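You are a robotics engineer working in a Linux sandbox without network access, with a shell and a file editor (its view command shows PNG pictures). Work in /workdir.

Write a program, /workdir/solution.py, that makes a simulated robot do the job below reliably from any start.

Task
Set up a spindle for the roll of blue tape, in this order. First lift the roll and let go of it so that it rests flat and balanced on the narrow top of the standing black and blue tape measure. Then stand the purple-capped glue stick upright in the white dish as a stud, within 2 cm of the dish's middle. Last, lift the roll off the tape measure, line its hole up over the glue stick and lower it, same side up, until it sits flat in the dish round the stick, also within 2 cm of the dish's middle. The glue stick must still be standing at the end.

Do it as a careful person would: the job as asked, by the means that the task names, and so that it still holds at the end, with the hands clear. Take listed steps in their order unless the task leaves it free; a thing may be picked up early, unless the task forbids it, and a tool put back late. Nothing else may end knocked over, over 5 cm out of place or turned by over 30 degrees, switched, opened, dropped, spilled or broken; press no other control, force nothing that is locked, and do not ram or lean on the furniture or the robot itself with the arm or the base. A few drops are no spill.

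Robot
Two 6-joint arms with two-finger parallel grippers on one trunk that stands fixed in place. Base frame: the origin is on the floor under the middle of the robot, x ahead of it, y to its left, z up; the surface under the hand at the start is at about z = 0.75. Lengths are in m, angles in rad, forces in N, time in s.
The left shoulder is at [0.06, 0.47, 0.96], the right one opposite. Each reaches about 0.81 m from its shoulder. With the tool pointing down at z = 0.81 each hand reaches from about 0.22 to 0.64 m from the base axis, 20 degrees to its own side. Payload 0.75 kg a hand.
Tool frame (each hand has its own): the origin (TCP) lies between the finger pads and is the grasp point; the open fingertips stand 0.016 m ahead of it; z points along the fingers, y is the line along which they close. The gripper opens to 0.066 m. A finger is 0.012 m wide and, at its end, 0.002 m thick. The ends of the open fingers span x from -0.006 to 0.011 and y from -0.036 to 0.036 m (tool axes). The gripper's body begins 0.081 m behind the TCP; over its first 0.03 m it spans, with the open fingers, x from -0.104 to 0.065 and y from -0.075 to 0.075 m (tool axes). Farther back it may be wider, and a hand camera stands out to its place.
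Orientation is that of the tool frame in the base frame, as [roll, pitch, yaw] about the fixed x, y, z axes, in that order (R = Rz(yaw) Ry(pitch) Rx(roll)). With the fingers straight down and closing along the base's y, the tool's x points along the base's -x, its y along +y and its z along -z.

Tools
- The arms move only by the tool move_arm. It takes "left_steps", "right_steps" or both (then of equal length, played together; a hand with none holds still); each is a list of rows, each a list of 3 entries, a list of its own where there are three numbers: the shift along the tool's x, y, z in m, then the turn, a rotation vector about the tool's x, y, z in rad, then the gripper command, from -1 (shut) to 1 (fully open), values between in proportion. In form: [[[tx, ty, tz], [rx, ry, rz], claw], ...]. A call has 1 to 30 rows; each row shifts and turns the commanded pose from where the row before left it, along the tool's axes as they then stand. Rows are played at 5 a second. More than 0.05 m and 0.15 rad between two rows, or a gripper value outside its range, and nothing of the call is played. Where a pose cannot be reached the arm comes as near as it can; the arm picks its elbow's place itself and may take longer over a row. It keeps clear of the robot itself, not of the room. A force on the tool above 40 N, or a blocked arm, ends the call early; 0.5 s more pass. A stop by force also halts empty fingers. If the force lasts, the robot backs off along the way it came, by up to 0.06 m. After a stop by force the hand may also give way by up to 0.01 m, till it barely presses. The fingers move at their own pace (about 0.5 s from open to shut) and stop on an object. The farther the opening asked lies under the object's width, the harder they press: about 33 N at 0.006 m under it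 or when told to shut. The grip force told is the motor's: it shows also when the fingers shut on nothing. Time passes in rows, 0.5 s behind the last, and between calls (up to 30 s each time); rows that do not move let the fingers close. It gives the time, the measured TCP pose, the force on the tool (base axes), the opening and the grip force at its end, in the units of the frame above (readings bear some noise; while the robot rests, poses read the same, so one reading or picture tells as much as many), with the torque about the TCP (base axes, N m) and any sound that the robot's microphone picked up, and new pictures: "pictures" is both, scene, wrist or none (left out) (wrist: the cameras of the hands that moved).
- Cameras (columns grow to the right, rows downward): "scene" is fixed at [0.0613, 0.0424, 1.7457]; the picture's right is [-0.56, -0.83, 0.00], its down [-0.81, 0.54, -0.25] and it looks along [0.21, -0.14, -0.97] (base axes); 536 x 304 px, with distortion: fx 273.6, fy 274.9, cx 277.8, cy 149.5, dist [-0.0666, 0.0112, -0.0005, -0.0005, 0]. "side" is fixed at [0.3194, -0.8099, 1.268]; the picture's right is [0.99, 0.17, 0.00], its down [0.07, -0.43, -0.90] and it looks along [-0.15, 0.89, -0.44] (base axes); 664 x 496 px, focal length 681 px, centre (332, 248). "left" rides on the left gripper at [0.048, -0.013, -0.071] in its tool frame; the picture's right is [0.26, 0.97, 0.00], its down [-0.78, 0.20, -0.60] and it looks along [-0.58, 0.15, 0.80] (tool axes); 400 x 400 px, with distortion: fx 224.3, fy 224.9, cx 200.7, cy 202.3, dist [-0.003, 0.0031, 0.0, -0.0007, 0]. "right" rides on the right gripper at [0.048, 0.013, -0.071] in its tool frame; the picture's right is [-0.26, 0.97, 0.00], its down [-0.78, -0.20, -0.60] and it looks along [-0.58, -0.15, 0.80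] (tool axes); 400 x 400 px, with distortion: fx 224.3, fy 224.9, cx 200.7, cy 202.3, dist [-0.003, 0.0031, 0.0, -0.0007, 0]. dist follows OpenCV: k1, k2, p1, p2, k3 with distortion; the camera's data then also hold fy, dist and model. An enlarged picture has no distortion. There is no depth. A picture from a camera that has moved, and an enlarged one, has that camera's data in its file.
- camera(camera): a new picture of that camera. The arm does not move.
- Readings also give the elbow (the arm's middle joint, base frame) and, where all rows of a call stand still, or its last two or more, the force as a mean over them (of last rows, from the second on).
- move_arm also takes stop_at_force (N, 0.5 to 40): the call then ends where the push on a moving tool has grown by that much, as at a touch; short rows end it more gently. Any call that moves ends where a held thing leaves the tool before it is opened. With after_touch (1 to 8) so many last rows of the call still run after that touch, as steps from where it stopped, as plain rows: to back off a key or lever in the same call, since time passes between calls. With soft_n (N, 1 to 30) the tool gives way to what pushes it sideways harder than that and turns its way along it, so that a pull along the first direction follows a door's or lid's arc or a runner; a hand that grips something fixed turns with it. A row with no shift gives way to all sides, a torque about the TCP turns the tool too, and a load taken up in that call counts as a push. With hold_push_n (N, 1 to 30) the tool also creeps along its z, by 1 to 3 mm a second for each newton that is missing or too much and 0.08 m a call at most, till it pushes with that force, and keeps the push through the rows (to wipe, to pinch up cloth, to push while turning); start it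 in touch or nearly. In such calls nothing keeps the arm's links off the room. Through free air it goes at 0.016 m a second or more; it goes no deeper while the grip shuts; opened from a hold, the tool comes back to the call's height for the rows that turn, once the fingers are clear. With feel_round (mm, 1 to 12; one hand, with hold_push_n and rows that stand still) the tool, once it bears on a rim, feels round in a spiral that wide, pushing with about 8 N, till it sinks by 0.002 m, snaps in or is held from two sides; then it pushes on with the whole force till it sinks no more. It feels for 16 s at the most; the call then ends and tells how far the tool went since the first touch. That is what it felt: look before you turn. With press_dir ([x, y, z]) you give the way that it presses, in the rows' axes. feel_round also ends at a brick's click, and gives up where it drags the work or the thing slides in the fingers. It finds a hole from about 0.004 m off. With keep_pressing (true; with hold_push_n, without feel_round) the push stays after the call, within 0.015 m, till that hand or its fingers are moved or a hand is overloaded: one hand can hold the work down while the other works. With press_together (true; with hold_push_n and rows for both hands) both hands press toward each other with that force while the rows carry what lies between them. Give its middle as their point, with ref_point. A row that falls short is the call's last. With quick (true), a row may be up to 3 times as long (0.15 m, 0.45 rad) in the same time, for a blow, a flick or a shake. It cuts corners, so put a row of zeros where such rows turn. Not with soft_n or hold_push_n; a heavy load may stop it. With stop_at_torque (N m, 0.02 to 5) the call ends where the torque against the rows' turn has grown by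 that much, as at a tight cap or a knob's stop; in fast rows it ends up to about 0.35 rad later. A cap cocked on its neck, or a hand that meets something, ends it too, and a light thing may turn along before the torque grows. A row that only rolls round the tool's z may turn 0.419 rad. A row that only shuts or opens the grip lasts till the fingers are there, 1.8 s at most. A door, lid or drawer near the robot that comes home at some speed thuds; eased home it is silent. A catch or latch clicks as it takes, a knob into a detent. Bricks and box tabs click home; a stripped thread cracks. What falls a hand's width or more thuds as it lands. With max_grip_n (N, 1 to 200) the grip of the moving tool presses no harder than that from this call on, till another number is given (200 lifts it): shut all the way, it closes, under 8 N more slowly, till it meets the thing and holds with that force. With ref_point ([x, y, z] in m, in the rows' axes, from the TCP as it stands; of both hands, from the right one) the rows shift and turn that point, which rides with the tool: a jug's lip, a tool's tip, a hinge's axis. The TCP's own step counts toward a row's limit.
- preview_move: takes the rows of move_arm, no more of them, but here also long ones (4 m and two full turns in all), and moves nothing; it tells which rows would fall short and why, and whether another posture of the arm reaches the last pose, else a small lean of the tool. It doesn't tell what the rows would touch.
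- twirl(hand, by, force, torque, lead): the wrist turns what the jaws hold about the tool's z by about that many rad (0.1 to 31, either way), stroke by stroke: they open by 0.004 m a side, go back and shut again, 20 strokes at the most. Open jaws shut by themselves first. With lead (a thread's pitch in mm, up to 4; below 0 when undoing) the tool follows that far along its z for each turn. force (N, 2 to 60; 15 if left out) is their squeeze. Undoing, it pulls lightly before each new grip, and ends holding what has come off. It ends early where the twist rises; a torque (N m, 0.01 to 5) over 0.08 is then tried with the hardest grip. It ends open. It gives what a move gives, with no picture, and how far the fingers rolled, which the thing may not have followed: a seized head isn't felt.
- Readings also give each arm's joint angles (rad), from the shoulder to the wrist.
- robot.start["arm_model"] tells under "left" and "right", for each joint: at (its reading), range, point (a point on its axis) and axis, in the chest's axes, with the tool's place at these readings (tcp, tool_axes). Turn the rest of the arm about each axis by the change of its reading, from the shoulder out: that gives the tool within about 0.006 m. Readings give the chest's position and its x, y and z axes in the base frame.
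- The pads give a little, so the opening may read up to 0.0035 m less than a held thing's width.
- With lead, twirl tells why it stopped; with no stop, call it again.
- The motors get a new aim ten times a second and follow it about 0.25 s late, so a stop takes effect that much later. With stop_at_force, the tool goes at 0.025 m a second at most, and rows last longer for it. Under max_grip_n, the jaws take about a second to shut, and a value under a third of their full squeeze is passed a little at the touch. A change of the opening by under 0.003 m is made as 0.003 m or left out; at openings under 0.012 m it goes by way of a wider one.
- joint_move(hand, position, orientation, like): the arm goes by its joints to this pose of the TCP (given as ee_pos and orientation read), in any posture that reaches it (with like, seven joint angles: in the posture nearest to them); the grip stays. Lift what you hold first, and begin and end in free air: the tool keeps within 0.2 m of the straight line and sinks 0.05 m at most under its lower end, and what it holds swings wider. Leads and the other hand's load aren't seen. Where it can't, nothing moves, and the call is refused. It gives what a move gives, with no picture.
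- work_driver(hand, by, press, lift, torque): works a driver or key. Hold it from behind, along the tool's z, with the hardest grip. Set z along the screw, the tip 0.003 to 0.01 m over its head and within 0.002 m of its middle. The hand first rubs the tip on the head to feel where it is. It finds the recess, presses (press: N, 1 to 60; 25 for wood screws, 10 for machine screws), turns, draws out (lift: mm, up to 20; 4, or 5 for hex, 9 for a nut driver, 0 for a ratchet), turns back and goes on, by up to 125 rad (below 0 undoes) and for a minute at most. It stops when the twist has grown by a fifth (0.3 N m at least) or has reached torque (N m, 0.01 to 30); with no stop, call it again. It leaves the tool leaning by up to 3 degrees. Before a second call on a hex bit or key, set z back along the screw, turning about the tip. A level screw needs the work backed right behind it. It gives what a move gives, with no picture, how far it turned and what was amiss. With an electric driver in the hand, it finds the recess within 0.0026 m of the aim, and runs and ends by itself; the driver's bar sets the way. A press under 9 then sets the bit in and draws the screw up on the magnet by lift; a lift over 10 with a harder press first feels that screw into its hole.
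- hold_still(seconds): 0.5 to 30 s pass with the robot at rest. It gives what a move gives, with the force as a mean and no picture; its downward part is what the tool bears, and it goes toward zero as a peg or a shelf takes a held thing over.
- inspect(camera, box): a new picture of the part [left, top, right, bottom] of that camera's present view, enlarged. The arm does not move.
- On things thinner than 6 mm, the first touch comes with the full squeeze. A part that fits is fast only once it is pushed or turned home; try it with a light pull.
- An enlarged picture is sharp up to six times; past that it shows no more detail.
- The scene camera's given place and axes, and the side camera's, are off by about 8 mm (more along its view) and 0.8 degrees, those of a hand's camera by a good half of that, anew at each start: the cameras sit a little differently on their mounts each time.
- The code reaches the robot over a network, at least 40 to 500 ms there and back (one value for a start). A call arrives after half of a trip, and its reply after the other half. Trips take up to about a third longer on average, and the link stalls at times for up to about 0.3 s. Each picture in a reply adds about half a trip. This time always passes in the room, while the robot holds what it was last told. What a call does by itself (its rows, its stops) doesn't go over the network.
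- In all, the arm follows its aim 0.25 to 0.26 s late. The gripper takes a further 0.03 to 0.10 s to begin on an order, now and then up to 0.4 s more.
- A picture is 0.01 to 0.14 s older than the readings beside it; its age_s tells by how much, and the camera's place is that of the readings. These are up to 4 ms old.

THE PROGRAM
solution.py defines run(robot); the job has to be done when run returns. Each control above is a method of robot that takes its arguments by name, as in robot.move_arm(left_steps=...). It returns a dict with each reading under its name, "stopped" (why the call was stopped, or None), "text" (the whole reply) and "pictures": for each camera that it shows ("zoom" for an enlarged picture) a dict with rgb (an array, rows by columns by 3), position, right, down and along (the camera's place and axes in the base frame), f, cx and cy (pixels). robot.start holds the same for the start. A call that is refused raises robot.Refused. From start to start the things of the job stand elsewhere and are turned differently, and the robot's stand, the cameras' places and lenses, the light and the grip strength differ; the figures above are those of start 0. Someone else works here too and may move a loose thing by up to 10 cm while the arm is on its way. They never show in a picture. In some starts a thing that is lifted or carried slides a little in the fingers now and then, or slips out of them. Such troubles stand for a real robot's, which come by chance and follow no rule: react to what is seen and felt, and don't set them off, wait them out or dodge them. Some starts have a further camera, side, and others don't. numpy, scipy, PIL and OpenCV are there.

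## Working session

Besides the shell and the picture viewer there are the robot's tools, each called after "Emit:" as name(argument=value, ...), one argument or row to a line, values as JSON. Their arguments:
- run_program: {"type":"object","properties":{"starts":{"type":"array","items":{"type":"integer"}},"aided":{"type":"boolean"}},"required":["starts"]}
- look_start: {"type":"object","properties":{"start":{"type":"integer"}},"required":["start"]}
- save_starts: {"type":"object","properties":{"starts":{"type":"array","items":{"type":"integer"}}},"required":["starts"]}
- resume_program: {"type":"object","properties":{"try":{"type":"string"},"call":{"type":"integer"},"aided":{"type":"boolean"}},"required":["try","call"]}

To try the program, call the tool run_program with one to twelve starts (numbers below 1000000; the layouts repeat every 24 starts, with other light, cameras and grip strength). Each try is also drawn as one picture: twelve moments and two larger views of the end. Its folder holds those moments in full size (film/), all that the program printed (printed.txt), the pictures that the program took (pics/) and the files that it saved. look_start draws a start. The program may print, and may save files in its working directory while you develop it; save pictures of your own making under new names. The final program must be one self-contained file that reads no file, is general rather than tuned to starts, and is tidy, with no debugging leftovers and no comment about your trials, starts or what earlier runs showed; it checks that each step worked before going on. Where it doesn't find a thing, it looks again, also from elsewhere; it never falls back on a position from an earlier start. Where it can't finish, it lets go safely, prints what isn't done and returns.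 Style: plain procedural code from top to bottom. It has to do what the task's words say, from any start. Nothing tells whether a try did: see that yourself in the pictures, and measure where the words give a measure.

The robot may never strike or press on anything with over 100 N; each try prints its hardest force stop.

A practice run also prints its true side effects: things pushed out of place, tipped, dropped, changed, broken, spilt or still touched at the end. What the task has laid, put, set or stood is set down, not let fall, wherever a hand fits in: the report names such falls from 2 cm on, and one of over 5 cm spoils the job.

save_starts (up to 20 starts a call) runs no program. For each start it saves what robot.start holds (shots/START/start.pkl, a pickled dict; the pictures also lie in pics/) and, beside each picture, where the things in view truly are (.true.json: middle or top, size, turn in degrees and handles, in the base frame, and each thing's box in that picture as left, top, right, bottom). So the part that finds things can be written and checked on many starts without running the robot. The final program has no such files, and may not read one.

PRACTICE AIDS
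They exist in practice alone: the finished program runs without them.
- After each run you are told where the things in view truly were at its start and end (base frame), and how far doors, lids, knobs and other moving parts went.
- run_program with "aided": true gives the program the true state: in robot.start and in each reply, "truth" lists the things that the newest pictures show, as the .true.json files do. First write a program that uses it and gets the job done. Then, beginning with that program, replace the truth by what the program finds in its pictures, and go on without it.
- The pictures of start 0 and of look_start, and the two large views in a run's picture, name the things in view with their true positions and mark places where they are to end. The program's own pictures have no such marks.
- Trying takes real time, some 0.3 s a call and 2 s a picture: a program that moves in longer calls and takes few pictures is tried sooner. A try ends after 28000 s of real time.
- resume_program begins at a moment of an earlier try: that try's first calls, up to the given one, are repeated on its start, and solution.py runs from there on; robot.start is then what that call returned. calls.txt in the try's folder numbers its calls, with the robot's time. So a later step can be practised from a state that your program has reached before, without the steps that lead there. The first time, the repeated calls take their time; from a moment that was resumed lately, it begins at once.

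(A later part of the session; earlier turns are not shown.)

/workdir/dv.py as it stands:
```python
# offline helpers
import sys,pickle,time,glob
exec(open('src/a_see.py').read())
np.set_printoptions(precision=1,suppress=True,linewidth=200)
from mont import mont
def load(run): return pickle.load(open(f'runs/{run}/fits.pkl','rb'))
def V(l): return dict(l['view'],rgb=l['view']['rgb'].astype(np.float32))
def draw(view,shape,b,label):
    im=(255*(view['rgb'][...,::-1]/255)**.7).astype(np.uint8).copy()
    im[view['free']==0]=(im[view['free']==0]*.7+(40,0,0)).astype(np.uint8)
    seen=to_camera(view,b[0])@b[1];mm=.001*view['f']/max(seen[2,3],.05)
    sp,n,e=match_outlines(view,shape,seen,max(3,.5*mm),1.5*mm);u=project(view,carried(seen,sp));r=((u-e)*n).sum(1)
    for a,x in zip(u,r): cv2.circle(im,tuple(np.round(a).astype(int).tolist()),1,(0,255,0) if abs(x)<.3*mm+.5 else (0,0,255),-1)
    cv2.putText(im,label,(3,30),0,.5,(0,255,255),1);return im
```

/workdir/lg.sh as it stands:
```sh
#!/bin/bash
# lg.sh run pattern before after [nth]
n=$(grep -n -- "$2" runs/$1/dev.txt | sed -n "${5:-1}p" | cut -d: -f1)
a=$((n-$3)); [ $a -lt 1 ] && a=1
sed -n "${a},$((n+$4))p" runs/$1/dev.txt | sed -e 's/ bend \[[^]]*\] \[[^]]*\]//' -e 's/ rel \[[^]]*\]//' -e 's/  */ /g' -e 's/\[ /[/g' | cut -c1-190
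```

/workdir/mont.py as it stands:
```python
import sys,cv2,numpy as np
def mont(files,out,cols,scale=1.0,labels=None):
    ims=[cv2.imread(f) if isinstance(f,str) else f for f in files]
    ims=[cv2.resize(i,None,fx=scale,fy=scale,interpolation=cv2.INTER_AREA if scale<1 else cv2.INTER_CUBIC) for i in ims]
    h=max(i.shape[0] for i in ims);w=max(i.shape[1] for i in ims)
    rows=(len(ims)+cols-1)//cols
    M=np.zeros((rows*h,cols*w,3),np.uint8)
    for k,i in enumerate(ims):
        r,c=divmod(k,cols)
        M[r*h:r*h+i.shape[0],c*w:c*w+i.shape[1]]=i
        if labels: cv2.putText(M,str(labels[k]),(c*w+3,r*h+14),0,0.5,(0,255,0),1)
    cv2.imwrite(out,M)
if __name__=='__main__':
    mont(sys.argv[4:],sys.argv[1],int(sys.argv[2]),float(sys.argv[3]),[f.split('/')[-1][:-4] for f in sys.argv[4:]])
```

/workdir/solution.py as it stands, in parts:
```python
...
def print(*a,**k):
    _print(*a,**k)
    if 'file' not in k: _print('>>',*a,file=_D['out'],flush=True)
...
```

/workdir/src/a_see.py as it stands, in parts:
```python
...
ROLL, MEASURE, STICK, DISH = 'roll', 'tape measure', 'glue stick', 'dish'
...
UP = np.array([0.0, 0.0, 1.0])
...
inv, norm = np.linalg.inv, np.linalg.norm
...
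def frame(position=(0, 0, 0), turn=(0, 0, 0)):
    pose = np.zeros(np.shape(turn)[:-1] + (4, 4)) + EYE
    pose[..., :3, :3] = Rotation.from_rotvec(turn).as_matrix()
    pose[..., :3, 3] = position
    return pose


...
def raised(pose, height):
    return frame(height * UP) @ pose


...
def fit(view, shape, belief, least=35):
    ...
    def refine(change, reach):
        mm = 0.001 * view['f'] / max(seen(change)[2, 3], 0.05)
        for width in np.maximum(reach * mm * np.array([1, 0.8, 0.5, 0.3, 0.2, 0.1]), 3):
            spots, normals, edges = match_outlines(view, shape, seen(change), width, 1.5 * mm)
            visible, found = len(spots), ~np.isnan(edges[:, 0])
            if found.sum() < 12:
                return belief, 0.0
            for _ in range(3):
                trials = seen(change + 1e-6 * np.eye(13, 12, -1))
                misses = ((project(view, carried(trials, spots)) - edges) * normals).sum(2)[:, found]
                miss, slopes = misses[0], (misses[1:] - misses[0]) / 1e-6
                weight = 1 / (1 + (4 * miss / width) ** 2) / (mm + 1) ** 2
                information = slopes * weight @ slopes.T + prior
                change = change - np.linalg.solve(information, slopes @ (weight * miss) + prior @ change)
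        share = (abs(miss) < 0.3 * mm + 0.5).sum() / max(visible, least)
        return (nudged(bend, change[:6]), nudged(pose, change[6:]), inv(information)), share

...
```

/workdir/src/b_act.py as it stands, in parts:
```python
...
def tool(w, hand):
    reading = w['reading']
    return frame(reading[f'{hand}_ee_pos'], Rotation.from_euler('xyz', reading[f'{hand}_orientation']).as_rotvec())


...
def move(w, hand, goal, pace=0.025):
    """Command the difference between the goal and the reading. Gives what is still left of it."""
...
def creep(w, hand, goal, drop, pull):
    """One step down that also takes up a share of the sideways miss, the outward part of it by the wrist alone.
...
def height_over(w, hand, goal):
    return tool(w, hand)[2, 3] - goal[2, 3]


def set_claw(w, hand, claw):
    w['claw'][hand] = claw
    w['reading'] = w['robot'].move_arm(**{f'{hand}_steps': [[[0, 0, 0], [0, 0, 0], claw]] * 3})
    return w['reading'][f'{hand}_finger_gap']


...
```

View /workdir/v/a.png

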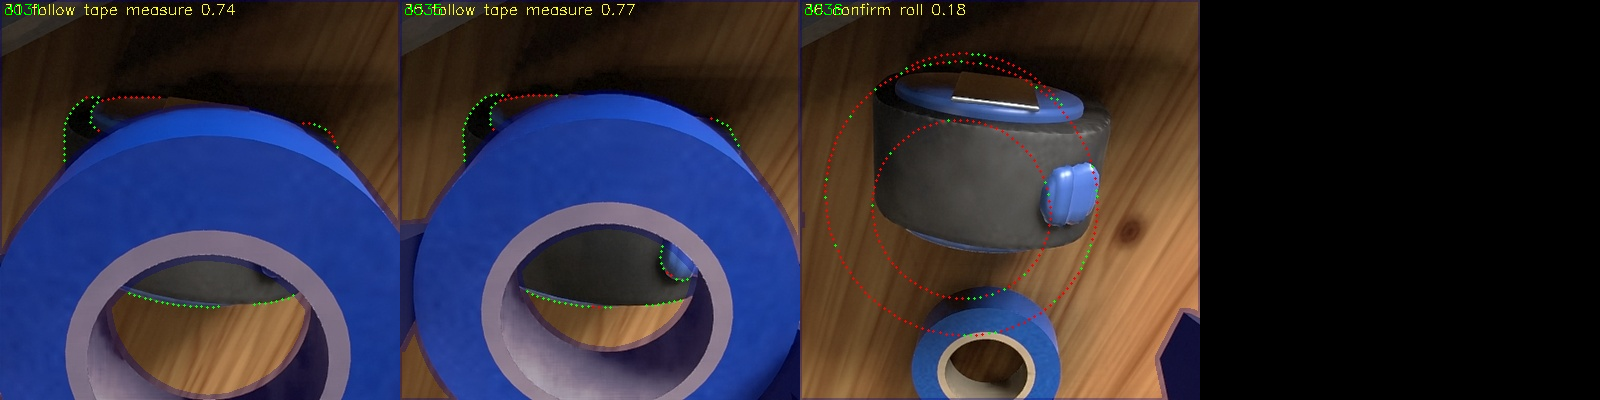

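```bash
cd /workdir; cat > src/probe.py <<'E'

np.set_printoptions(precision=1, suppress=True, linewidth=200)
def run(robot):
    w = dict(robot=robot, reading=robot.start, claw=dict(left=-1,right=1), bend={}, pose={}, held=None, friction=[6.0], done=0)
    def st(tag):
        r=robot.camera(camera='left');t=r['truth'];t=t.get('things') if isinstance(t,dict) else t
        rd=w['reading']
        print(tag,np.array(rd['left_ee_pos'])*1e3,rd['left_finger_gap'],rd['left_wrist_force'],[(x['name'][:4],x['centre'],x.get('tilt'),x.get('yaw')) for x in t if x['name'] in('insulating tape','tape measure')])
    st('start')
    creep(w,'left',tool(w,'left'),-0.004,0);st('unload')
    set_claw(w,'left',1);st('open')
    s=tool(w,'left')
    for i in range(4):
        risen=height_over(w,'left',s);move(w,'left',raised(s,risen+np.clip(risen,.004,.02)),pace=.01);st('rise')
E
cat src/a_see.py src/b_act.py src/probe.py > solution.py
```

```text
(no output)
```

Emit:
resume_program(
  try="014_start9",
  call=75,
  aided=true,
)

```text
start 9: the program ran to its end; ended at 74 s after 13 calls; force stops 0; side effects: insulating tape tipped; picture: runs/015_start9/film.png
truly, at the start (base frame, m): insulating tape middle [0.276, 0.187, 0.759], turned 152.0 degrees; tape measure middle [0.224, 0.345, 0.783], turned 62.0 degrees; glue stick middle [0.444, -0.096, 0.798], turned 5.0 degrees; trinket dish middle [0.293, -0.012, 0.762], turned -55.0 degrees; battery lid catch middle [0.413, 0.344, 0.778], turned to -0.0 degrees (shut 0.0, open 30.0); battery lid middle [0.413, 0.365, 0.778], turned to -0.0 degrees (shut 0.0, open 120.0); load stem middle [0.39, 0.342, 0.764], slid to -0.0 (shut -0.001, open 0.006); scale unit button middle [0.46, 0.386, 0.78], slid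 to -0.0 (shut 0.0, open 0.002); scale ring middle [0.383, 0.335, 0.764], turned to 15.1 degrees (shut -100.0, open 100.0); scale zero button middle [0.448, 0.398, 0.78], slid to -0.0 (shut 0.0, open 0.002); scale power button middle [0.436, 0.411, 0.78], slid to -0.0 (shut 0.0, open 0.002); scale hook middle [0.363, 0.316, 0.757], turned to -0.1 degrees (shut -100.0, open 100.0); fish scale middle [0.452, 0.403, 0.764], turned -46.0 degrees; computer mouse middle [0.601, 0.357, 0.771], turned -35.0 degrees; scroll wheel middle [0.615, 0.377, 0.774], turned to 0.0 degrees (shut 0.0, open 360.0); mouse pad middle [0.604, 0.329, 0.751], turned -45.0 degrees
truly, at the end (base frame, m): insulating tape middle [0.32, 0.323, 0.759], turned -33.0 degrees; tape measure middle [0.223, 0.345, 0.783], turned 62.0 degrees; glue stick middle [0.444, -0.096, 0.798], turned 5.0 degrees; trinket dish middle [0.293, -0.012, 0.762], turned -55.0 degrees; scale hook middle [0.366, 0.314, 0.756], turned to 7.4 degrees (shut -100.0, open 100.0); scale ring middle [0.383, 0.335, 0.764], turned to 15.2 degrees (shut -100.0, open 100.0); load stem middle [0.39, 0.342, 0.764], slid to -0.0 (shut -0.001, open 0.006); treble hook middle [0.291, 0.498, 0.757], turned -140.0 degrees; battery lid catch middle [0.413, 0.344, 0.778], turned to -0.0 degrees (shut 0.0, open 30.0); battery lid middle [0.414, 0.365, 0.778], turned to -0.0 degrees (shut 0.0, open 120.0); treble hook middle [0.25, 0.528, 0.757], turned -145.0 degrees; scale power button middle [0.436, 0.411, 0.78], slid to -0.0 (shut 0.0, open 0.002); shad lure middle [0.285, 0.541, 0.757], turned -54.0 degrees; scale zero button middle [0.448, 0.398, 0.78], slid to -0.0 (shut 0.0, open 0.002); small link pack middle [0.355, 0.518, 0.754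], turned -32.0 degrees; scale unit button middle [0.46, 0.386, 0.78], slid to -0.0 (shut 0.0, open 0.002)
truly, parts that move: battery lid catch turns from 0 (shut) to 30 (open) degrees: -0 at the start, -0 to -0 on the way, -0 at the end; battery lid turns from 0 (shut) to 120 (open) degrees: -0 at the start, -0 to -0 on the way, -0 at the end; load stem slides from -1 (shut) to 6 (open) mm: -0 at the start, -0 to -0 on the way, -0 at the end; scale unit button slides from 0 (shut) to 2 (open) mm: -0 at the start, -0 to -0 on the way, -0 at the end; scale ring turns from -100 (shut) to 100 (open) degrees: 15.1 at the start, 15.1 to 15.2 on the way, 15.2 at the end; scale zero button slides from 0 (shut) to 2 (open) mm: -0 at the start, -0 to -0 on the way, -0 at the end; scale power button slides from 0 (shut) to 2 (open) mm: -0 at the start, -0 to -0 on the way, -0 at the end; scale hook turns from -100 (shut) to 100 (open) degrees: -0.1 at the start, -0.1 to 7.4 on the way, 7.4 at the end
start [230.5 348.2 837.9] 0.0608 [-4.5, 3.5, 22.5] [('insu', [0.227, 0.346, 0.826], 3, 171.0), ('tape', [0.224, 0.345, 0.783], 1, 62.0)]
unload [230.3 348.1 837.9] 0.0608 [-0.8, 0.4, 2.4] [('insu', [0.227, 0.346, 0.826], 3, 171.0), ('tape', [0.224, 0.345, 0.783], 0, 62.0)]
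open [228.8 348.8 837.9] 0.0659 [-1.7, 2.9, 2.5] [('insu', [0.32, 0.323, 0.759], 180, -33.0), ('tape', [0.223, 0.345, 0.783], 1, 62.0)]
rise [225.1 351.1 837.9] 0.0659 [0.8, -0.1, -6.8] [('insu', [0.32, 0.323, 0.759], 180, -33.0), ('tape', [0.223, 0.345, 0.783], 1, 62.0)]
rise [225.8 350.9 839.6] 0.0659 [3.1, -2.5, -8.2] [('insu', [0.32, 0.323, 0.759], 180, -33.0), ('tape', [0.223, 0.345, 0.783], 1, 62.0)]
rise [228.4 349.4 843. ] 0.0659 [1.8, -2.4, -7.4] [('insu', [0.32, 0.323, 0.759], 180, -33.0), ('tape', [0.223, 0.345, 0.783], 1, 62.0)]
rise [230.  348.7 847.8] 0.0659 [0.0, -0.8, -12.8] [('insu', [0.32, 0.323, 0.759], 180, -33.0), ('tape', [0.223, 0.345, 0.783], 1, 62.0)]
```

```bash
cd /workdir; python3 - <<'E'
s=open('src/probe.py').read()
s=s.replace("    creep(w,'left',tool(w,'left'),-0.004,0);st('unload')\n","").replace('range(4)','range(3)')
open('src/probe.py','w').write(s)
E
cat src/a_see.py src/b_act.py src/probe.py > solution.py
```

```text
(no output)
```

Emit:
resume_program(
  try="014_start9",
  call=74,
  aided=true,
)

```text
start 9: the program ran to its end; ended at 71 s after 9 calls; force stops 0; side effects: none; picture: runs/016_start9/film.png
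truly, at the start (base frame, m): insulating tape middle [0.276, 0.187, 0.759], turned 152.0 degrees; tape measure middle [0.224, 0.345, 0.783], turned 62.0 degrees; glue stick middle [0.444, -0.096, 0.798], turned 5.0 degrees; trinket dish middle [0.293, -0.012, 0.762], turned -55.0 degrees; battery lid catch middle [0.413, 0.344, 0.778], turned to -0.0 degrees (shut 0.0, open 30.0); battery lid middle [0.413, 0.365, 0.778], turned to -0.0 degrees (shut 0.0, open 120.0); load stem middle [0.39, 0.342, 0.764], slid to -0.0 (shut -0.001, open 0.006); scale unit button middle [0.46, 0.386, 0.78], slid to -0.0 (shut 0.0, open 0.002); scale ring middle [0.383, 0.335, 0.764], turned to 15.1 degrees (shut -100.0, open 100.0); scale zero button middle [0.448, 0.398, 0.78], slid to -0.0 (shut 0.0, open 0.002); scale power button middle [0.436, 0.411, 0.78], slid to -0.0 (shut 0.0, open 0.002); scale hook middle [0.363, 0.316, 0.757], turned to -0.1 degrees (shut -100.0, open 100.0); fish scale middle [0.452, 0.403, 0.764], turned -46.0 degrees; computer mouse middle [0.601, 0.357, 0.771], turned -35.0 degrees; scroll wheel middle [0.615, 0.377, 0.774], turned to 0.0 degrees (shut 0.0, open 360.0); mouse pad middle [0.604, 0.329, 0.751], turned -45.0 degrees
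truly, at the end (base frame, m): insulating tape middle [0.227, 0.347, 0.826], turned 171.0 degrees; tape measure middle [0.224, 0.345, 0.783], turned 62.0 degrees; glue stick middle [0.444, -0.096, 0.798], turned 5.0 degrees; trinket dish middle [0.293, -0.012, 0.762], turned -55.0 degrees; scale hook middle [0.363, 0.316, 0.757], turned to -0.1 degrees (shut -100.0, open 100.0); scale ring middle [0.383, 0.335, 0.764], turned to 15.1 degrees (shut -100.0, open 100.0); load stem middle [0.39, 0.342, 0.764], slid to -0.0 (shut -0.001, open 0.006); treble hook middle [0.291, 0.498, 0.757], turned -140.0 degrees; battery lid catch middle [0.413, 0.344, 0.778], turned to -0.0 degrees (shut 0.0, open 30.0); battery lid middle [0.413, 0.365, 0.778], turned to -0.0 degrees (shut 0.0, open 120.0); treble hook middle [0.25, 0.528, 0.757], turned -145.0 degrees; shad lure middle [0.285, 0.541, 0.757], turned -54.0 degrees; scale power button middle [0.436, 0.411, 0.78], slid to -0.0 (shut 0.0, open 0.002); scale zero button middle [0.448, 0.398, 0.78], slid to -0.0 (shut 0.0, open 0.002); small link pack middle [0.355, 0.518, 0.754], turned -32.0 degrees; scale unit button middle [0.46, 0.386, 0.78], slid to -0.0 (shut 0.0, open 0.002)
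truly, parts that move: battery lid catch turns from 0 (shut) to 30 (open) degrees: -0 at the start, -0 to -0 on the way, -0 at the end; battery lid turns from 0 (shut) to 120 (open) degrees: -0 at the start, -0 to -0 on the way, -0 at the end; load stem slides from -1 (shut) to 6 (open) mm: -0 at the start, -0 to -0 on the way, -0 at the end; scale unit button slides from 0 (shut) to 2 (open) mm: -0 at the start, -0 to -0 on the way, -0 at the end; scale ring turns from -100 (shut) to 100 (open) degrees: 15.1 at the start, 15.1 to 15.1 on the way, 15.1 at the end; scale zero button slides from 0 (shut) to 2 (open) mm: -0 at the start, -0 to -0 on the way, -0 at the end; scale power button slides from 0 (shut) to 2 (open) mm: -0 at the start, -0 to -0 on the way, -0 at the end; scale hook turns from -100 (shut) to 100 (open) degrees: -0.1 at the start, -0.1 to -0.1 on the way, -0.1 at the end
start [229.8 348.9 838.8] 0.0608 [0.7, -0.4, 8.0] [('insu', [0.227, 0.347, 0.826], 1, 171.0), ('tape', [0.224, 0.345, 0.783], 1, 62.0)]
open [228.9 348.8 837.7] 0.0659 [0.6, -1.8, 7.5] [('insu', [0.227, 0.347, 0.826], 3, 171.0), ('tape', [0.224, 0.345, 0.783], 1, 62.0)]
rise [226.7 350.3 837.8] 0.0659 [3.5, -1.3, -6.1] [('insu', [0.227, 0.347, 0.826], 3, 171.0), ('tape', [0.224, 0.345, 0.783], 1, 62.0)]
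rise [227.  350.3 839.8] 0.0659 [2.8, -3.3, -9.6] [('insu', [0.227, 0.347, 0.826], 3, 171.0), ('tape', [0.224, 0.345, 0.783], 1, 62.0)]
rise [226.7 350.  842.8] 0.0659 [1.4, 0.0, -12.2] [('insu', [0.227, 0.347, 0.826], 3, 171.0), ('tape', [0.224, 0.345, 0.783], 1, 62.0)]
```

Emit:
resume_program(
  try="014_start9",
  call=73,
  aided=true,
)

```text
start 9: the program ran to its end; ended at 70 s after 9 calls; force stops 0; side effects: insulating tape tipped; picture: runs/017_start9/film.png
truly, at the start (base frame, m): insulating tape middle [0.276, 0.187, 0.759], turned 152.0 degrees; tape measure middle [0.224, 0.345, 0.783], turned 62.0 degrees; glue stick middle [0.444, -0.096, 0.798], turned 5.0 degrees; trinket dish middle [0.293, -0.012, 0.762], turned -55.0 degrees; battery lid catch middle [0.413, 0.344, 0.778], turned to -0.0 degrees (shut 0.0, open 30.0); battery lid middle [0.413, 0.365, 0.778], turned to -0.0 degrees (shut 0.0, open 120.0); load stem middle [0.39, 0.342, 0.764], slid to -0.0 (shut -0.001, open 0.006); scale unit button middle [0.46, 0.386, 0.78], slid to -0.0 (shut 0.0, open 0.002); scale ring middle [0.383, 0.335, 0.764], turned to 15.1 degrees (shut -100.0, open 100.0); scale zero button middle [0.448, 0.398, 0.78], slid to -0.0 (shut 0.0, open 0.002); scale power button middle [0.436, 0.411, 0.78], slid to -0.0 (shut 0.0, open 0.002); scale hook middle [0.363, 0.316, 0.757], turned to -0.1 degrees (shut -100.0, open 100.0); fish scale middle [0.452, 0.403, 0.764], turned -46.0 degrees; computer mouse middle [0.601, 0.357, 0.771], turned -35.0 degrees; scroll wheel middle [0.615, 0.377, 0.774], turned to 0.0 degrees (shut 0.0, open 360.0); mouse pad middle [0.604, 0.329, 0.751], turned -45.0 degrees
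truly, at the end (base frame, m): insulating tape middle [0.313, 0.347, 0.759], turned -31.0 degrees; tape measure middle [0.224, 0.345, 0.783], turned 62.0 degrees; glue stick middle [0.444, -0.096, 0.798], turned 5.0 degrees; trinket dish middle [0.293, -0.012, 0.762], turned -55.0 degrees; scale hook middle [0.363, 0.316, 0.757], turned to -0.1 degrees (shut -100.0, open 100.0); scale ring middle [0.383, 0.335, 0.764], turned to 15.1 degrees (shut -100.0, open 100.0); load stem middle [0.39, 0.342, 0.764], slid to -0.0 (shut -0.001, open 0.006); treble hook middle [0.291, 0.498, 0.757], turned -140.0 degrees; battery lid catch middle [0.413, 0.344, 0.778], turned to -0.0 degrees (shut 0.0, open 30.0); battery lid middle [0.413, 0.365, 0.778], turned to -0.0 degrees (shut 0.0, open 120.0); treble hook middle [0.25, 0.528, 0.757], turned -145.0 degrees; shad lure middle [0.285, 0.541, 0.757], turned -54.0 degrees; scale power button middle [0.436, 0.411, 0.78], slid to -0.0 (shut 0.0, open 0.002); scale zero button middle [0.448, 0.398, 0.78], slid to -0.0 (shut 0.0, open 0.002); small link pack middle [0.355, 0.518, 0.754], turned -32.0 degrees; scale unit button middle [0.46, 0.386, 0.78], slid to -0.0 (shut 0.0, open 0.002)
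truly, parts that move: battery lid catch turns from 0 (shut) to 30 (open) degrees: -0 at the start, -0 to -0 on the way, -0 at the end; battery lid turns from 0 (shut) to 120 (open) degrees: -0 at the start, -0 to -0 on the way, -0 at the end; load stem slides from -1 (shut) to 6 (open) mm: -0 at the start, -0 to -0 on the way, -0 at the end; scale unit button slides from 0 (shut) to 2 (open) mm: -0 at the start, -0 to -0 on the way, -0 at the end; scale ring turns from -100 (shut) to 100 (open) degrees: 15.1 at the start, 15.1 to 15.1 on the way, 15.1 at the end; scale zero button slides from 0 (shut) to 2 (open) mm: -0 at the start, -0 to -0 on the way, -0 at the end; scale power button slides from 0 (shut) to 2 (open) mm: -0 at the start, -0 to -0 on the way, -0 at the end; scale hook turns from -100 (shut) to 100 (open) degrees: -0.1 at the start, -0.1 to -0.1 on the way, -0.1 at the end
start [229.4 348.8 842.2] 0.0608 [-0.4, -0.9, 7.8] [('insu', [0.226, 0.347, 0.83], 1, 171.0), ('tape', [0.224, 0.345, 0.783], 1, 62.0)]
open [229.3 349.1 841.5] 0.0659 [-0.8, -0.7, 7.5] [('insu', [0.229, 0.347, 0.825], 5, 172.0), ('tape', [0.224, 0.345, 0.783], 1, 62.0)]
rise [227.7 350.2 841.4] 0.0659 [2.0, -1.7, -3.9] [('insu', [0.229, 0.347, 0.825], 5, 172.0), ('tape', [0.224, 0.345, 0.783], 1, 62.0)]
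rise [226.2 351.  842.4] 0.0659 [3.7, -3.7, -8.9] [('insu', [0.261, 0.34, 0.803], 72, -138.0), ('tape', [0.224, 0.345, 0.783], 1, 62.0)]
rise [227.8 350.  845.8] 0.0659 [1.7, -1.9, -9.8] [('insu', [0.313, 0.347, 0.759], 180, -31.0), ('tape', [0.224, 0.345, 0.783], 1, 62.0)]
```

```bash
cd /workdir; cat > seatstat.py <<'E'
exec(open('dv.py').read())
for f in sorted(glob.glob(sys.argv[1]+'/fits.pkl')):
    L=pickle.load(open(f,'rb'));tm=None
    for l in L:
        if l['name']==MEASURE and l['who']=='follow' and l['share']>.55: tm=l
        if l['who']=='confirm' and l['name']==ROLL and l['prior'][1][2,3]>.8 and tm:
            T=l['truth'];r=T.get('insulating tape');m=T.get('tape measure')
            if not r: continue
            M=frame(m['centre'],np.radians(m['yaw'])*UP);tr=(inv(M)@[*r['centre'],1])[:3]*1e3
            P=tm['post'][1];rel=inv(P)@l['post'][1];rel0=inv(P)@l['prior'][1]
            print(f.split('/')[1].ljust(12),f"q {l['share']:.2f} true",tr,'tilt',r['tilt'],'| before',rel0[:3,3]*1e3,'after',rel[:3,3]*1e3,'axis',np.degrees(M[:3,:3].T@l['post'][1][:3,2])[:2])
E
python3 seatstat.py 'runs/0*'
```

```text
010_start4   q 0.90 true [ 0.2 -1.  43. ] tilt 2 | before [ 5.1  2.2 42. ] after [ 3.8  0.2 42. ] axis [-2.   0.5]
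010_start4   q 0.90 true [ 2.8  1.6 43. ] tilt 2 | before [ 5.  -9.9 41. ] after [ 4.4 -8.7 41. ] axis [1.9 1.8]
010_start5   q 0.98 true [ 2.8 -1.4 43. ] tilt 2 | before [-6.6 -1.6 41.5] after [-6.6 -2.1 42.1] axis [ 0.2 -0.8]
011_start2   q 0.99 true [ 2.5 -3.2 43. ] tilt 3 | before [-6.1 -6.7 42.4] after [-5.3 -8.2 42. ] axis [ 0.4 -3.4]
011_start4   q 0.95 true [ 3.3 -1.4 43. ] tilt 1 | before [ 3.4 -3.7 42.2] after [ 2.7 -5.7 42.2] axis [0.5 0. ]
011_start5   q 0.98 true [ 4.9 -2.1 43. ] tilt 3 | before [-9.   7.3 40.1] after [-8.6  6.  40.1] axis [ 2.  -1.6]
013_start1   q 0.98 true [ 2. -2. 43.] tilt 178 | before [-4.3 -9.2 40.1] after [-5.3 -9.6 40.6] axis [ 1.1 -2.4]
013_start2   q 0.99 true [ 2. -1. 43.] tilt 1 | before [ -3.4 -11.7  41.1] after [ -3.  -12.2  41.5] axis [0.4 0.4]
013_start2   q 0.98 true [ 1.4 -0.2 43. ] tilt 0 | before [ -3.6 -12.1  41.1] after [ -3.7 -12.3  41.7] axis [0.1 0. ]
013_start2   q 0.97 true [ 1.4 -0.2 43. ] tilt 179 | before [ -0.2 -14.8  41.2] after [ -0.5 -15.4  41.9] axis [ 0.6 -0.1]
013_start3   q 0.97 true [ 6.3  0.5 43. ] tilt 4 | before [-12.3  -1.9  42.6] after [-10.8  -1.9  42.3] axis [ 2.8 -0.3]
013_start6   q 0.96 true [ 3.6 -0.5 43. ] tilt 3 | before [17.7  3.1 41.1] after [18.   3.2 41.5] axis [ 2.5 -0.4]
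013_start8   q 0.96 true [ 4.9  1.  43. ] tilt 4 | before [-8.4 11.5 42.9] after [-7.6 11.6 42.6] axis [3.4 0.9]
014_start1   q 0.97 true [ 4.   0.9 43. ] tilt 1 | before [ 4.  -0.3 40.6] after [ 3.1 -0.8 41.4] axis [ 0.8 -0.5]
014_start10  q 0.94 true [ 2.9 -0.7 43. ] tilt 1 | before [ 1.8  3.  41.5] after [ 2.5  2.1 41.5] axis [ 0.6 -0.5]
014_start11  q 0.99 true [ 3.9 -1.  43. ] tilt 2 | before [ 2.7  1.4 40.6] after [ 2.2 -0.4 40.5] axis [ 0.8 -0.6]
014_start12  q 0.97 true [ 3.5 -1.  43. ] tilt 177 | before [ 3.9  0.9 41.5] after [ 3.6 -0.1 41.8] axis [2.5 0.3]
014_start13  q 0.96 true [ 3.6 -0.6 43. ] tilt 2 | before [ 1.7  1.6 41.3] after [ 3.   0.4 40.8] axis [1.9 0.3]
014_start14  q 0.99 true [ 4.5 -2.1 43. ] tilt 4 | before [ 4.9  0.9 41.2] after [ 5.2 -1.8 40.8] axis [ 2.9 -1.7]
014_start15  q 0.97 true [ 6.2  3.9 42. ] tilt 6 | before [ 3.2  2.1 42.2] after [ 4.8  4.9 41.2] axis [5.  4.3]
014_start9   q 0.18 true [  8.1 -89.7 -24. ] tilt 180 | before [ 3.  -2.  41.5] after [-6.1 -1.3 42. ] axis [-0.7  1.5]
014_start9   q 0.95 true [ 2.2  0.1 43. ] tilt 179 | before [ 2.9 -0.3 41.1] after [ 1.3 -0.3 41.6] axis [ 0.2 -0.3]
```

```bash
cd /workdir; cat runs/014_start*/dev.txt runs/013_start*/dev.txt | grep 'line_up short' | awk '{print $5}' | python3 -c "
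import sys,numpy as np
a=np.array([float(x) for x in sys.stdin]);print(len(a),np.percentile(a,[0,1,5,25,50,75,95,99,100]))"
for r in 014_start10 014_start14 014_start15; do for n in 1 2 3; do echo "$r $n"; ./lg.sh $r "touch at" 7 1 $n | grep -v fit | cut -c1-150; done; grep 'dish q=0.[89]\|dish q=1' runs/$r/dev.txt | grep -o 'T\[.*' | awk '{$1="";print}' | uniq; done
```

```text
127 [-2.5   -2.348 -1.9   -0.9   -0.3    0.2    1.27   1.874  2.9  ]
014_start10 1
c77 t76 lower short -1.7 l at [298.1 85.8 850.3] err [-0.1 0.1 10.1] rot [0.2 -0. -0.1] gap 58.9 F [0.9 -1.2 5.2]
c78 t77 lower short 1.1 l at [299.1 85.9 847.9] err [0.3 1. 7.7] rot [0.2 -0.1 -0.1] gap 58.9 F [4.7 -1.4 6.2]
c79 t78 lower short -0.1 l at [298.8 86.7 844.3] err [-0.5 1.2 4.1] rot [0.2 -0.1 -0. ] gap 58.9 F [2.9 0.7 6.2]
c80 t79 lower short -0.7 l at [298.2 86. 840.1] err [-0.2 0.3 -0.1] rot [0.1 0.1 -0.1] gap 58.9 F [0.5 -0.2 6. ]
c81 t80 lower short 2.1 l at [298.9 84.2 838.7] err [1.7 -0.1 -1.5] rot [-0.2 -0.5 -0.1] gap 58.9 F [1. -0.7 9.3]
c82 t81 lower short 3.5 l at [299.8 83.3 838.7] err [2.9 0.2 -1.5] rot [-0.1 -0.9 -0.2] gap 58.9 F [1.2 -1.8 14.2]
c83 t82 put short -4.1 l at [299.9 83.3 838.6] err [2.9 0.3 -1.6] rot [-0.1 -0.9 -0.2] gap 58.9 F [0.8 -0.3 7.6]
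>> touch at -1.6
c85 t84 rise l at [297.6 87.3 835.5] err [-3. 0.3 -5.1] rot [0.1 0.8 0.3] gap 66.1 F [-1.6 -0.1 1.2]
014_start10 2
c158 t150 lower short 0.1 r at [312.8 -304.7 825.3] err [0.2 0.5 10.4] rot [-0.5 -0.3 0.1] gap 23.0 F [3.2 -0.1 7.6]
c159 t151 lower short -0.7 r at [313.1 -304.5 821.1] err [0.6 0.5 6.2] rot [-0.6 -0.2 0.1] gap 23.2 F [2.8 1.5 7.4]
c160 t152 lower short 0.1 r at [313.4 -304.3 817.7] err [0.9 0.5 2.8] rot [-0.5 -0.3 0.2] gap 23.2 F [4.5 0.4 7.4]
c161 t152 lower short 1.1 r at [313.5 -304.9 815.3] err [0.7 -0.1 0.4] rot [-0.1 -0.3 0.3] gap 23.2 F [1.1 1.2 14. ]
c162 t153 put short -4.1 r at [313.6 -304.8 815.2] err [0.8 -0. 0.3] rot [-0.1 -0.3 0.3] gap 23.2 F [3.6 -0. 2.7]
>> touch at 0.3
c164 t156 rise r at [310.9 -306.9 815.2] err [-2.8 -0.2 -3.9] rot [-0. 0.8 -0. ] gap 65.5 F [2.4 0.1 -4.4]
014_start10 3
c242 t228 lower short 1.1 r at [309.8 -303.6 793.3] err [0. -0.3 13.2] rot [0.2 0.2 0. ] gap 59.9 F [3.3 1. 4.7]
c243 t229 lower short 0.4 r at [309.5 -303.4 790.2] err [-0.1 0. 10.1] rot [0.1 0.2 0.1] gap 59.9 F [2.7 1.6 5. ]
c244 t230 lower short -0.1 r at [309.6 -303.3 786.6] err [0. 0. 6.5] rot [0.1 0.2 0.1] gap 59.9 F [-1.4 1.3 6. ]
c245 t231 lower short 1.9 r at [310. -301.5 785. ] err [1.4 1.3 4.9] rot [0.2 -0.2 0. ] gap 59.9 F [-2.2 2.5 8.6]
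c246 t232 lower short 2.0 r at [310.2 -300.4 783.5] err [2.2 2.1 3.4] rot [0.3 -0.5 0.5] gap 59.9 F [-4.2 3.4 8.1]
c247 t232 lower short 2.1 r at [310.3 -300. 782.1] err [2.5 2.4 2. ] rot [0.4 -0.7 0.1] gap 59.9 F [-5.5 6.1 13.9]
c248 t233 put short -5.1 r at [308.7 -300.9 781. ] err [0.6 2.5 0.9] rot [0.8 -0.1 -0.2] gap 59.9 F [2. 1.9 3.5]
>> touch at 0.9
c250 t235 rise r at [305.7 -303.9 779.5] err [-2.3 -0.6 -5. ] rot [-0.1 0.7 -0. ] gap 65.9 F [-0.6 1.6 -0.8]
 [ 306. -301. 762.] tilt 0 yaw -13.0
 [ 310. -304. 762.] tilt 0 yaw -15.0
014_start14 1
c79 t94 lower short -0.1 l at [438.2 78.9 849.8] err [0.4 -0. 7.9] rot [0.1 -0.1 -0.1] gap 59.8 F [5. 0.3 6.6]
c80 t95 lower short 0.7 l at [438.4 78.7 847. ] err [0.7 -0. 5.1] rot [0.1 -0.1 -0.1] gap 59.8 F [4.8 -0.5 6.2]
c81 t96 lower short -0.1 l at [438.2 78.6 843.4] err [0.6 -0.3 1.5] rot [0.1 -0.1 0. ] gap 59.8 F [5.1 -0.1 5.2]
c82 t97 lower short 0.3 l at [438. 79.2 840.2] err [0. 0. -1.7] rot [0.2 0. 0. ] gap 59.8 F [5.8 -0.3 6.6]
c83 t98 lower short 3.6 l at [438.7 78.7 840.3] err [0.9 0.2 -1.6] rot [0.2 -0.2 0. ] gap 59.8 F [-1.4 -0.6 9.5]
c84 t99 lower short 3.4 l at [439.2 78.3 840.2] err [1.5 0.3 -1.7] rot [0.3 -0.5 0. ] gap 59.8 F [-8.9 -0.3 12. ]
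c85 t100 put short -4.1 l at [439.4 77.9 840.1] err [1.9 0.1 -1.8] rot [0.3 -0.6 0. ] gap 59.8 F [-1.5 -0.7 7.9]
>> touch at -1.8
c87 t102 rise l at [437.1 79.8 836.4] err [-1. -0.2 -4.5] rot [-0. 0.3 -0.1] gap 66.0 F [-10.2 0.3 1.5]
014_start14 2
c162 t182 line_up short -1.7 r at [298.3 -233.1 828. ] err [-1.9 1. 10.9] rot [-0.2 0.4 -0. ] gap 23.5 F [-2. -0.2 4. ]
c163 t183 line_up short -0.2 r at [299.7 -232.2 826.3] err [-0.3 0.6 9.2] rot [-0.2 -0.1 0.1] gap 23.5 F [-0.4 0.8 5.8]
c164 t184 lower short 0.7 r at [300.5 -231.5 823.5] err [0.8 0.6 6.4] rot [-0.3 -0.3 0.1] gap 23.5 F [3.7 0.4 6.4]
c165 t185 lower short 0.1 r at [300.7 -231.9 820.1] err [0.6 0.1 3. ] rot [-0.3 -0.3 0.1] gap 23.5 F [3.9 0.2 5.9]
c166 t186 lower short 2.3 r at [301.2 -232.2 818.9] err [0.8 -0.4 1.8] rot [-0.2 -0.4 0.2] gap 23.5 F [-2.1 2.1 15.1]
c167 t187 put short -3.9 r at [301.3 -232.2 819. ] err [0.8 -0.5 1.9] rot [-0.2 -0.4 0.2] gap 23.5 F [-3.3 0.5 4.4]
>> touch at 1.9
c169 t190 rise r at [298.8 -234.4 818.8] err [-2.2 0.2 -4.1] rot [0.1 0.6 0.1] gap 65.6 F [-3.5 0.5 -0.9]
014_start14 3
c253 t281 lower short 1.7 r at [300.4 -238.2 792.8] err [0.4 -0.4 8.6] rot [-0.1 0.5 0.5] gap 60.9 F [-1.2 -0.9 1.6]
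c254 t282 lower short 1.1 r at [301.2 -238.4 790.4] err [0.9 -1.1 6.2] rot [-0.2 0.2 0.2] gap 60.9 F [0.7 -1. -0.1]
c255 t283 lower short 0.8 r at [301.3 -238.4 787.7] err [0.9 -1.2 3.5] rot [-0.3 0. 0.1] gap 60.9 F [0.3 -1. 2.2]
c256 t284 lower short 2.3 r at [302.3 -238. 786.5] err [1.9 -1.6 2.3] rot [-0.4 -0.4 -0.1] gap 60.9 F [-4.1 1.1 9. ]
c257 t285 lower short 1.5 r at [302.1 -238.8 784.5] err [1.2 -2. 0.3] rot [0.1 -0.2 -0.7] gap 60.9 F [-5.3 1. 9.6]
c258 t286 lower short 1.9 r at [302.5 -238. 782.9] err [2.1 -1.7 -1.3] rot [-0.1 -0.6 -0.4] gap 60.9 F [-7.7 1.4 14.9]
c259 t287 put short -4.0 r at [301.5 -238.5 782.9] err [1. -1.4 -1.3] rot [0.3 -0.2 -0.6] gap 60.9 F [0.3 -1.9 4.8]
>> touch at -1.3
c261 t289 rise r at [297.8 -240.3 780.2] err [-2.1 0.9 -5.1] rot [0.3 0.8 -0.1] gap 65.6 F [4.5 -3. -1.2]
 [ 299. -238. 762.] tilt 0 yaw -50.0
 [ 297. -229. 762.] tilt 0 yaw -45.0
014_start15 1
c76 t74 line_up short -0.8 r at [312.3 -15.9 865.2] err [0.7 0.1 13.6] rot [-0.1 -0.3 -0.1] gap 58.8 F [7.5 -0.3 4.6]
c77 t75 lower short 0.6 r at [312. -15.8 862.3] err [0.7 0.4 10.7] rot [-0.1 -0.3 -0.1] gap 58.8 F [-6.7 0.3 1.5]
c78 t76 lower short 1.2 r at [311.3 -16. 860. ] err [0.2 0.9 8.4] rot [-0.2 -0. 0.1] gap 58.8 F [5.4 -0.7 6.1]
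c79 t77 lower short 0.3 r at [310.4 -16.1 856.8] err [-0.4 1.7 5.2] rot [-0.2 -0. 0.1] gap 58.8 F [5.3 -1.4 5.1]
c80 t78 lower short -0.6 r at [310. -15.5 852.7] err [-0. 2.3 1.1] rot [0.2 0. 0.1] gap 58.8 F [4.8 0.2 5.5]
c81 t79 lower short 1.6 r at [310.8 -15.1 850.8] err [0.7 1.8 -0.8] rot [0.2 -0.2 0.1] gap 58.8 F [7.7 0.3 10.2]
c82 t80 put short -4.0 r at [310.8 -15.1 850.8] err [0.7 1.8 -0.8] rot [0.2 -0.2 0.1] gap 58.8 F [-2.5 -0.1 5.4]
>> touch at -0.8
c84 t82 rise r at [309.8 -16.8 850.5] err [-1.8 0.2 -4. ] rot [-0.1 0.4 -0. ] gap 65.9 F [0.5 0.8 -0.5]
014_start15 2
c161 t151 line_up short 0.7 r at [427.1 -235.4 827.2] err [0.1 -0.4 9.5] rot [0.1 -0.7 0.2] gap 23.5 F [-9.3 -0. 3.5]
c162 t152 lower short 0.2 r at [427.4 -234.9 823.9] err [0.6 -0.1 6.2] rot [0.1 -0.7 0.2] gap 23.5 F [-8.9 -0.8 3.9]
c163 t153 lower short -0.4 r at [427.8 -234.7 820. ] err [1. -0.2 2.3] rot [0. -0.6 0.1] gap 23.5 F [-9.1 0. 4.6]
c164 t154 lower short 2.5 r at [429.4 -233.7 819. ] err [2.9 -0.2 1.3] rot [0.1 -1.1 0. ] gap 23.5 F [-1.4 -0.4 7.1]
c165 t154 lower short 3.4 r at [429.5 -233.6 818.9] err [3.1 -0.2 1.2] rot [0.1 -1.1 0. ] gap 23.5 F [-13. -0.8 8.5]
c166 t155 lower short 3.0 r at [430.4 -233.6 818.4] err [3.8 -0.6 0.7] rot [0. -1.3 0. ] gap 23.5 F [-5.4 -0.3 14.4]
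c167 t156 put short -4.0 r at [430.5 -233.5 818.4] err [4. -0.6 0.7] rot [0. -1.3 0. ] gap 23.5 F [-12.1 0. 7.8]
>> touch at 0.7
c169 t159 rise r at [426.2 -235.3 812.7] err [-1. 0.4 -4. ] rot [-0.1 0.2 0.1] gap 65.9 F [-5.9 -0.5 -1.2]
014_start15 3
c252 t232 lower short -0.9 r at [431.6 -232.4 814.9] err [0.7 -0.7 32.4] rot [0.2 -0. -0.1] gap 58.8 F [5.3 -1. 6. ]
c253 t233 lower short 0.5 r at [430.4 -232. 803.4] err [-0.1 0.3 20.9] rot [0.2 0.4 0.4] gap 58.8 F [4.6 -0.3 5.3]
c254 t234 lower short -0.8 r at [430.4 -231.6 790.6] err [0.1 0.6 8.1] rot [0.2 0.4 0.3] gap 58.8 F [4.8 -1.4 5.3]
c255 t235 lower short 0.4 r at [430.2 -231.7 787.5] err [-0.1 0.6 5. ] rot [0.2 0.4 0.3] gap 58.8 F [4. -0.3 5.9]
c256 t236 lower short 1.1 r at [430.4 -232.1 785.1] err [-0.2 0.2 2.6] rot [0.2 0.5 0.4] gap 58.8 F [-3.4 -0.1 8.3]
c257 t237 lower short 2.9 r at [431.2 -231.8 784.5] err [0.6 0. 2. ] rot [0.1 0.2 0.6] gap 58.8 F [-2.6 0.1 13.7]
c258 t238 put short -4.0 r at [431.4 -231.9 784.5] err [0.8 -0.2 2. ] rot [0.1 0.2 0.6] gap 58.8 F [-2. -0.6 8. ]
>> touch at 2.0
c260 t240 rise r at [431.2 -231.6 784.2] err [-0.1 -0. -4. ] rot [0. 0.1 -0.1] gap 65.9 F [10.1 -1.1 2.7]
 [ 426. -240. 762.] tilt 0 yaw -168.0
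 [ 427. -239. 762.] tilt 0 yaw -167.0
```

```bash
cd /workdir; ./lg.sh 014_start14 "touch at" 32 22 3 | cut -c1-165; python3 - <<'E'
exec(open('dv.py').read())
L=load('014_start14');l=[l for l in L if l['who']=='follow'][-1];print(l['k']);print(l['view']['base']*100)
E
```

```text
 fit94 c228 follow glue stick q=0.91 pose [298.6 -232.4 806. ] tilt 0.0 d [-5.6 -8.2 5.9] T[228] [300. -237. 806.] tilt 0 yaw -126.0
c229 t257 travel r at [304.1 -241.6 942.2] err [0.7 -3.9 1. ] rot [0.4 0.1 -0.2] gap 60.9 F [-8.2 -0.2 1. ]
c230 t258 sink r at [303.3 -236.4 935.1] err [3.7 0.4 3.9] rot [-0.2 -0.2 -0.1] gap 60.9 F [2.3 -3.1 7.1]
c231 t259 sink r at [299.7 -239.3 929. ] err [-0.9 0.8 -2.2] rot [-0.2 0.2 -0.2] gap 60.9 F [6. -0.4 4.2]
 fit95 c232 check_grasp roll q=0.90 pose [1.2 -0.1 13.2] tilt 155.3 d [0.1 0. -0.1] T[232] [302. -238. 912.] tilt 1 yaw 85.0
 fit96 c233 follow glue stick q=0.81 pose [299. -231. 806.] tilt 0.0 d [0.9 3. -0.2] T[233] [300. -237. 806.] tilt 0 yaw -126.0
c234 t261 sink r at [299.2 -238.1 917.6] err [0.3 -0.8 1.6] rot [-0.1 -0.4 0.6] gap 60.9 F [-0. 1.1 5.1]
 fit97 c235 check_grasp roll q=0.91 pose [1.2 -0.1 13.2] tilt 155.3 d [0. 0. -0.] T[235] [301. -236. 900.] tilt 1 yaw 85.0
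 fit98 c236 follow glue stick q=0.86 pose [299.1 -231. 806. ] tilt 0.0 d [-0.2 -0.4 -0. ] T[236] [300. -237. 806.] tilt 0 yaw -126.0
c237 t263 sink r at [298.5 -237.7 902.4] err [-0.3 0.4 -0.8] rot [0.1 0.1 -0.3] gap 60.9 F [1.9 -2.2 6.3]
 fit99 c238 check_grasp roll q=0.91 pose [1.2 -0.1 13.2] tilt 155.3 d [-0. 0. 0.] T[238] [300. -236. 885.] tilt 0 yaw 84.0
 fit100 c239 follow glue stick q=0.84 pose [299.1 -231.2 806. ] tilt 0.0 d [-0.1 -0.3 -0.1] T[239] [300. -237. 806.] tilt 0 yaw -126.0
c240 t265 sink r at [299.5 -236.6 893.1] err [1. 0.8 -0.1] rot [-0. -0.1 0.1] gap 60.9 F [2.1 1.6 7.5]
 fit101 c241 check_grasp roll q=0.93 pose [1.2 -0.1 13.2] tilt 155.3 d [0. 0. -0.] T[241] [301. -234. 876.] tilt 0 yaw 85.0
 fit102 c242 follow glue stick q=0.74 pose [299.2 -231.1 806. ] tilt 0.0 d [-0. -0.5 0. ] T[242] [300. -237. 806.] tilt 0 yaw -126.0
c243 t267 line_up short -0.5 r at [299.3 -237.4 891.1] err [0.2 0.9 106.9] rot [-0. -0.1 0.2] gap 60.9 F [1.4 0.3 5.5]
c244 t268 line_up short 0.2 r at [299.1 -237.6 889.8] err [-0.1 0.9 105.6] rot [-0. -0.1 0.2] gap 60.9 F [2.5 0.2 7. ]
c245 t269 line_up short 0.4 r at [299.8 -238.3 888.7] err [-0.1 -0.1 104.5] rot [-0. -0.1 0.2] gap 60.9 F [2.5 0.8 7.7]
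c246 t271 lower short 1.3 r at [300.1 -238.2 878. ] err [0.2 -0.2 93.8] rot [-0. -0.1 0.2] gap 60.9 F [2.3 0. 7.6]
c247 t272 lower short -1.8 r at [299.9 -238.5 864.2] err [-0.1 -0.3 80. ] rot [-0. -0.1 0.1] gap 60.9 F [3. -0.2 7. ]
c248 t274 lower short -1.4 r at [299.7 -238.2 850.8] err [-0.1 0.1 66.6] rot [-0. -0.2 0.1] gap 60.9 F [3.1 -1.1 7. ]
c249 t275 lower short 1.0 r at [299.9 -237.7 839.8] err [0.4 0.3 55.6] rot [0.1 -0.2 0.3] gap 60.9 F [3.3 -1.1 5.9]
c250 t276 lower short 0.9 r at [299.8 -237.9 828.7] err [0.2 0.2 44.5] rot [0.1 -0.1 0. ] gap 60.9 F [3.4 -3.3 4.7]
c251 t278 lower short -1.5 r at [300.2 -237.3 815.2] err [0.9 0.4 31. ] rot [0.1 -0.2 0.4] gap 60.9 F [2.9 -1.7 2.5]
c252 t279 lower short -0.1 r at [298.8 -238.4 803.1] err [-0.9 0.6 18.9] rot [0.1 0.6 0.3] gap 60.9 F [-1.5 -1.4 2.4]
c253 t281 lower short 1.7 r at [300.4 -238.2 792.8] err [0.4 -0.4 8.6] rot [-0.1 0.5 0.5] gap 60.9 F [-1.2 -0.9 1.6]
c254 t282 lower short 1.1 r at [301.2 -238.4 790.4] err [0.9 -1.1 6.2] rot [-0.2 0.2 0.2] gap 60.9 F [0.7 -1. -0.1]
c255 t283 lower short 0.8 r at [301.3 -238.4 787.7] err [0.9 -1.2 3.5] rot [-0.3 0. 0.1] gap 60.9 F [0.3 -1. 2.2]
c256 t284 lower short 2.3 r at [302.3 -238. 786.5] err [1.9 -1.6 2.3] rot [-0.4 -0.4 -0.1] gap 60.9 F [-4.1 1.1 9. ]
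c257 t285 lower short 1.5 r at [302.1 -238.8 784.5] err [1.2 -2. 0.3] rot [0.1 -0.2 -0.7] gap 60.9 F [-5.3 1. 9.6]
c258 t286 lower short 1.9 r at [302.5 -238. 782.9] err [2.1 -1.7 -1.3] rot [-0.1 -0.6 -0.4] gap 60.9 F [-7.7 1.4 14.9]
c259 t287 put short -4.0 r at [301.5 -238.5 782.9] err [1. -1.4 -1.3] rot [0.3 -0.2 -0.6] gap 60.9 F [0.3 -1.9 4.8]
>> touch at -1.3
c261 t289 rise r at [297.8 -240.3 780.2] err [-2.1 0.9 -5.1] rot [0.3 0.8 -0.1] gap 65.6 F [4.5 -3. -1.2]
c262 t290 rise r at [297.3 -240.8 780.2] err [-2.8 0.9 -4. ] rot [0.1 0.9 0. ] gap 66.0 F [8. -4.2 -6.1]
c263 t291 rise r at [297.6 -240.1 782. ] err [-2.1 1.2 -2.2] rot [-0.3 0.6 0.6] gap 66.0 F [7.1 -1.7 -6.2]
c264 t292 rise r at [299.9 -238.8 786.2] err [0.5 0.5 0.2] rot [-0.3 -0.2 0.3] gap 66.0 F [9.3 -0.5 -6.3]
c265 t293 rise r at [300.3 -238.6 790.8] err [0.9 0.4 -0.3] rot [0.2 -0.4 -0.3] gap 66.0 F [10.8 -0.7 -5.8]
c266 t294 rise r at [299.4 -241. 799.4] err [-1.4 -0.7 -0.9] rot [0.6 0.1 -0.9] gap 66.0 F [7.5 1.8 -3.4]
c267 t296 rise r at [297.3 -242.5 816. ] err [-4. -0.4 -1.5] rot [-0.4 0.7 0.3] gap 66.0 F [-2.2 1.7 -5.9]
c268 t297 rise r at [299.9 -240. 835.5] err [-0.3 -0.4 -0.5] rot [-0.2 -0. 0.5] gap 66.0 F [-1.7 1.3 -9.7]
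c269 t298 rise r at [299.6 -240.1 855. ] err [-0.6 -0.2 -0.5] rot [0.1 -0.3 -0.1] gap 66.0 F [-1.6 1. -11.5]
c270 t300 rise r at [299.6 -238.9 875.2] err [0.2 0.6 0.2] rot [-0.1 -0.3 -0.1] gap 66.0 F [-2. -0.7 -9.9]
c271 t301 rise r at [298.3 -239.1 894.1] err [-0.9 1.4 0.4] rot [-0. 0.3 -0. ] gap 66.0 F [-0.9 0.4 -10.3]
 fit103 c272 confirm glue stick q=0.90 pose [296. -218.5 806.2] tilt 1.2 d [-6.7 12.2 2.8] T[272] [297. -223. 806.] tilt 0 yaw -120.0
 fit104 c272 confirm roll q=0.96 pose [294.8 -222.3 767.6] tilt 0.2 d [-4. 10.9 -0.5] T[272] [297. -227. 767.] tilt 0 yaw 93.0
 fit105 c272 confirm dish q=0.74 pose [295.4 -223.3 760.7] tilt 2.8 d [-2.2 9.7 2.5] T[272] [297. -229. 762.] tilt 0 yaw -45.0
>> roll put on glue stick: off [-1.2 -3.8 0.6] mm, tilt 0.2
c273 t305 travel r at [298.2 -495.9 1031.8] err [-2.3 3.8 1.8] rot [1.8 -0.7 0.3] gap 66.0 F [-10.2 1.6 -7.1]
 fit106 c275 search dish q=0.83 pose [308.9 -242.4 761.9] tilt 0.1 d [2.4 -1.8 19.7] T[275] [297. -229. 762.] tilt 0 yaw -45.0
 fit107 c275 search dish q=0.81 pose [294.5 -253.7 761.9] tilt 0.1 d [-20.9 -5.4 20.1] T[275] [297. -229. 762.] tilt 0 yaw -45.0
 fit108 c275 search dish q=0.86 pose [329.5 -239.1 761.9] tilt 0.0 d [22.6 16.1 15.4] T[275] [297. -229. 762.] tilt 0 yaw -45.0
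 fit109 c276 search glue stick q=0.68 pose [306. -232.5 806. ] tilt 0.0 d [1.5 2.6 0.2] T[276] [297. -223. 806.] tilt 0 yaw -120.0
 fit110 c276 search glue stick q=0.68 pose [308.6 -244.3 806. ] tilt 0.0 d [-7.6 14.3 0.8] T[276] [297. -223. 806.] tilt 0 yaw -120.0
 fit111 c276 search glue stick q=0.68 pose [294.1 -227.4 806. ] tilt 0.0 d [-4.2 -12.3 0.9] T[276] [297. -223. 806.] tilt 0 yaw -120.0
102
[[-62.6 -73.   27.4  30. ]
 [-63.7  68.2  35.9 -23.7]
 [-44.9   5.  -89.2  89.3]
 [  0.    0.    0.  100. ]]
```

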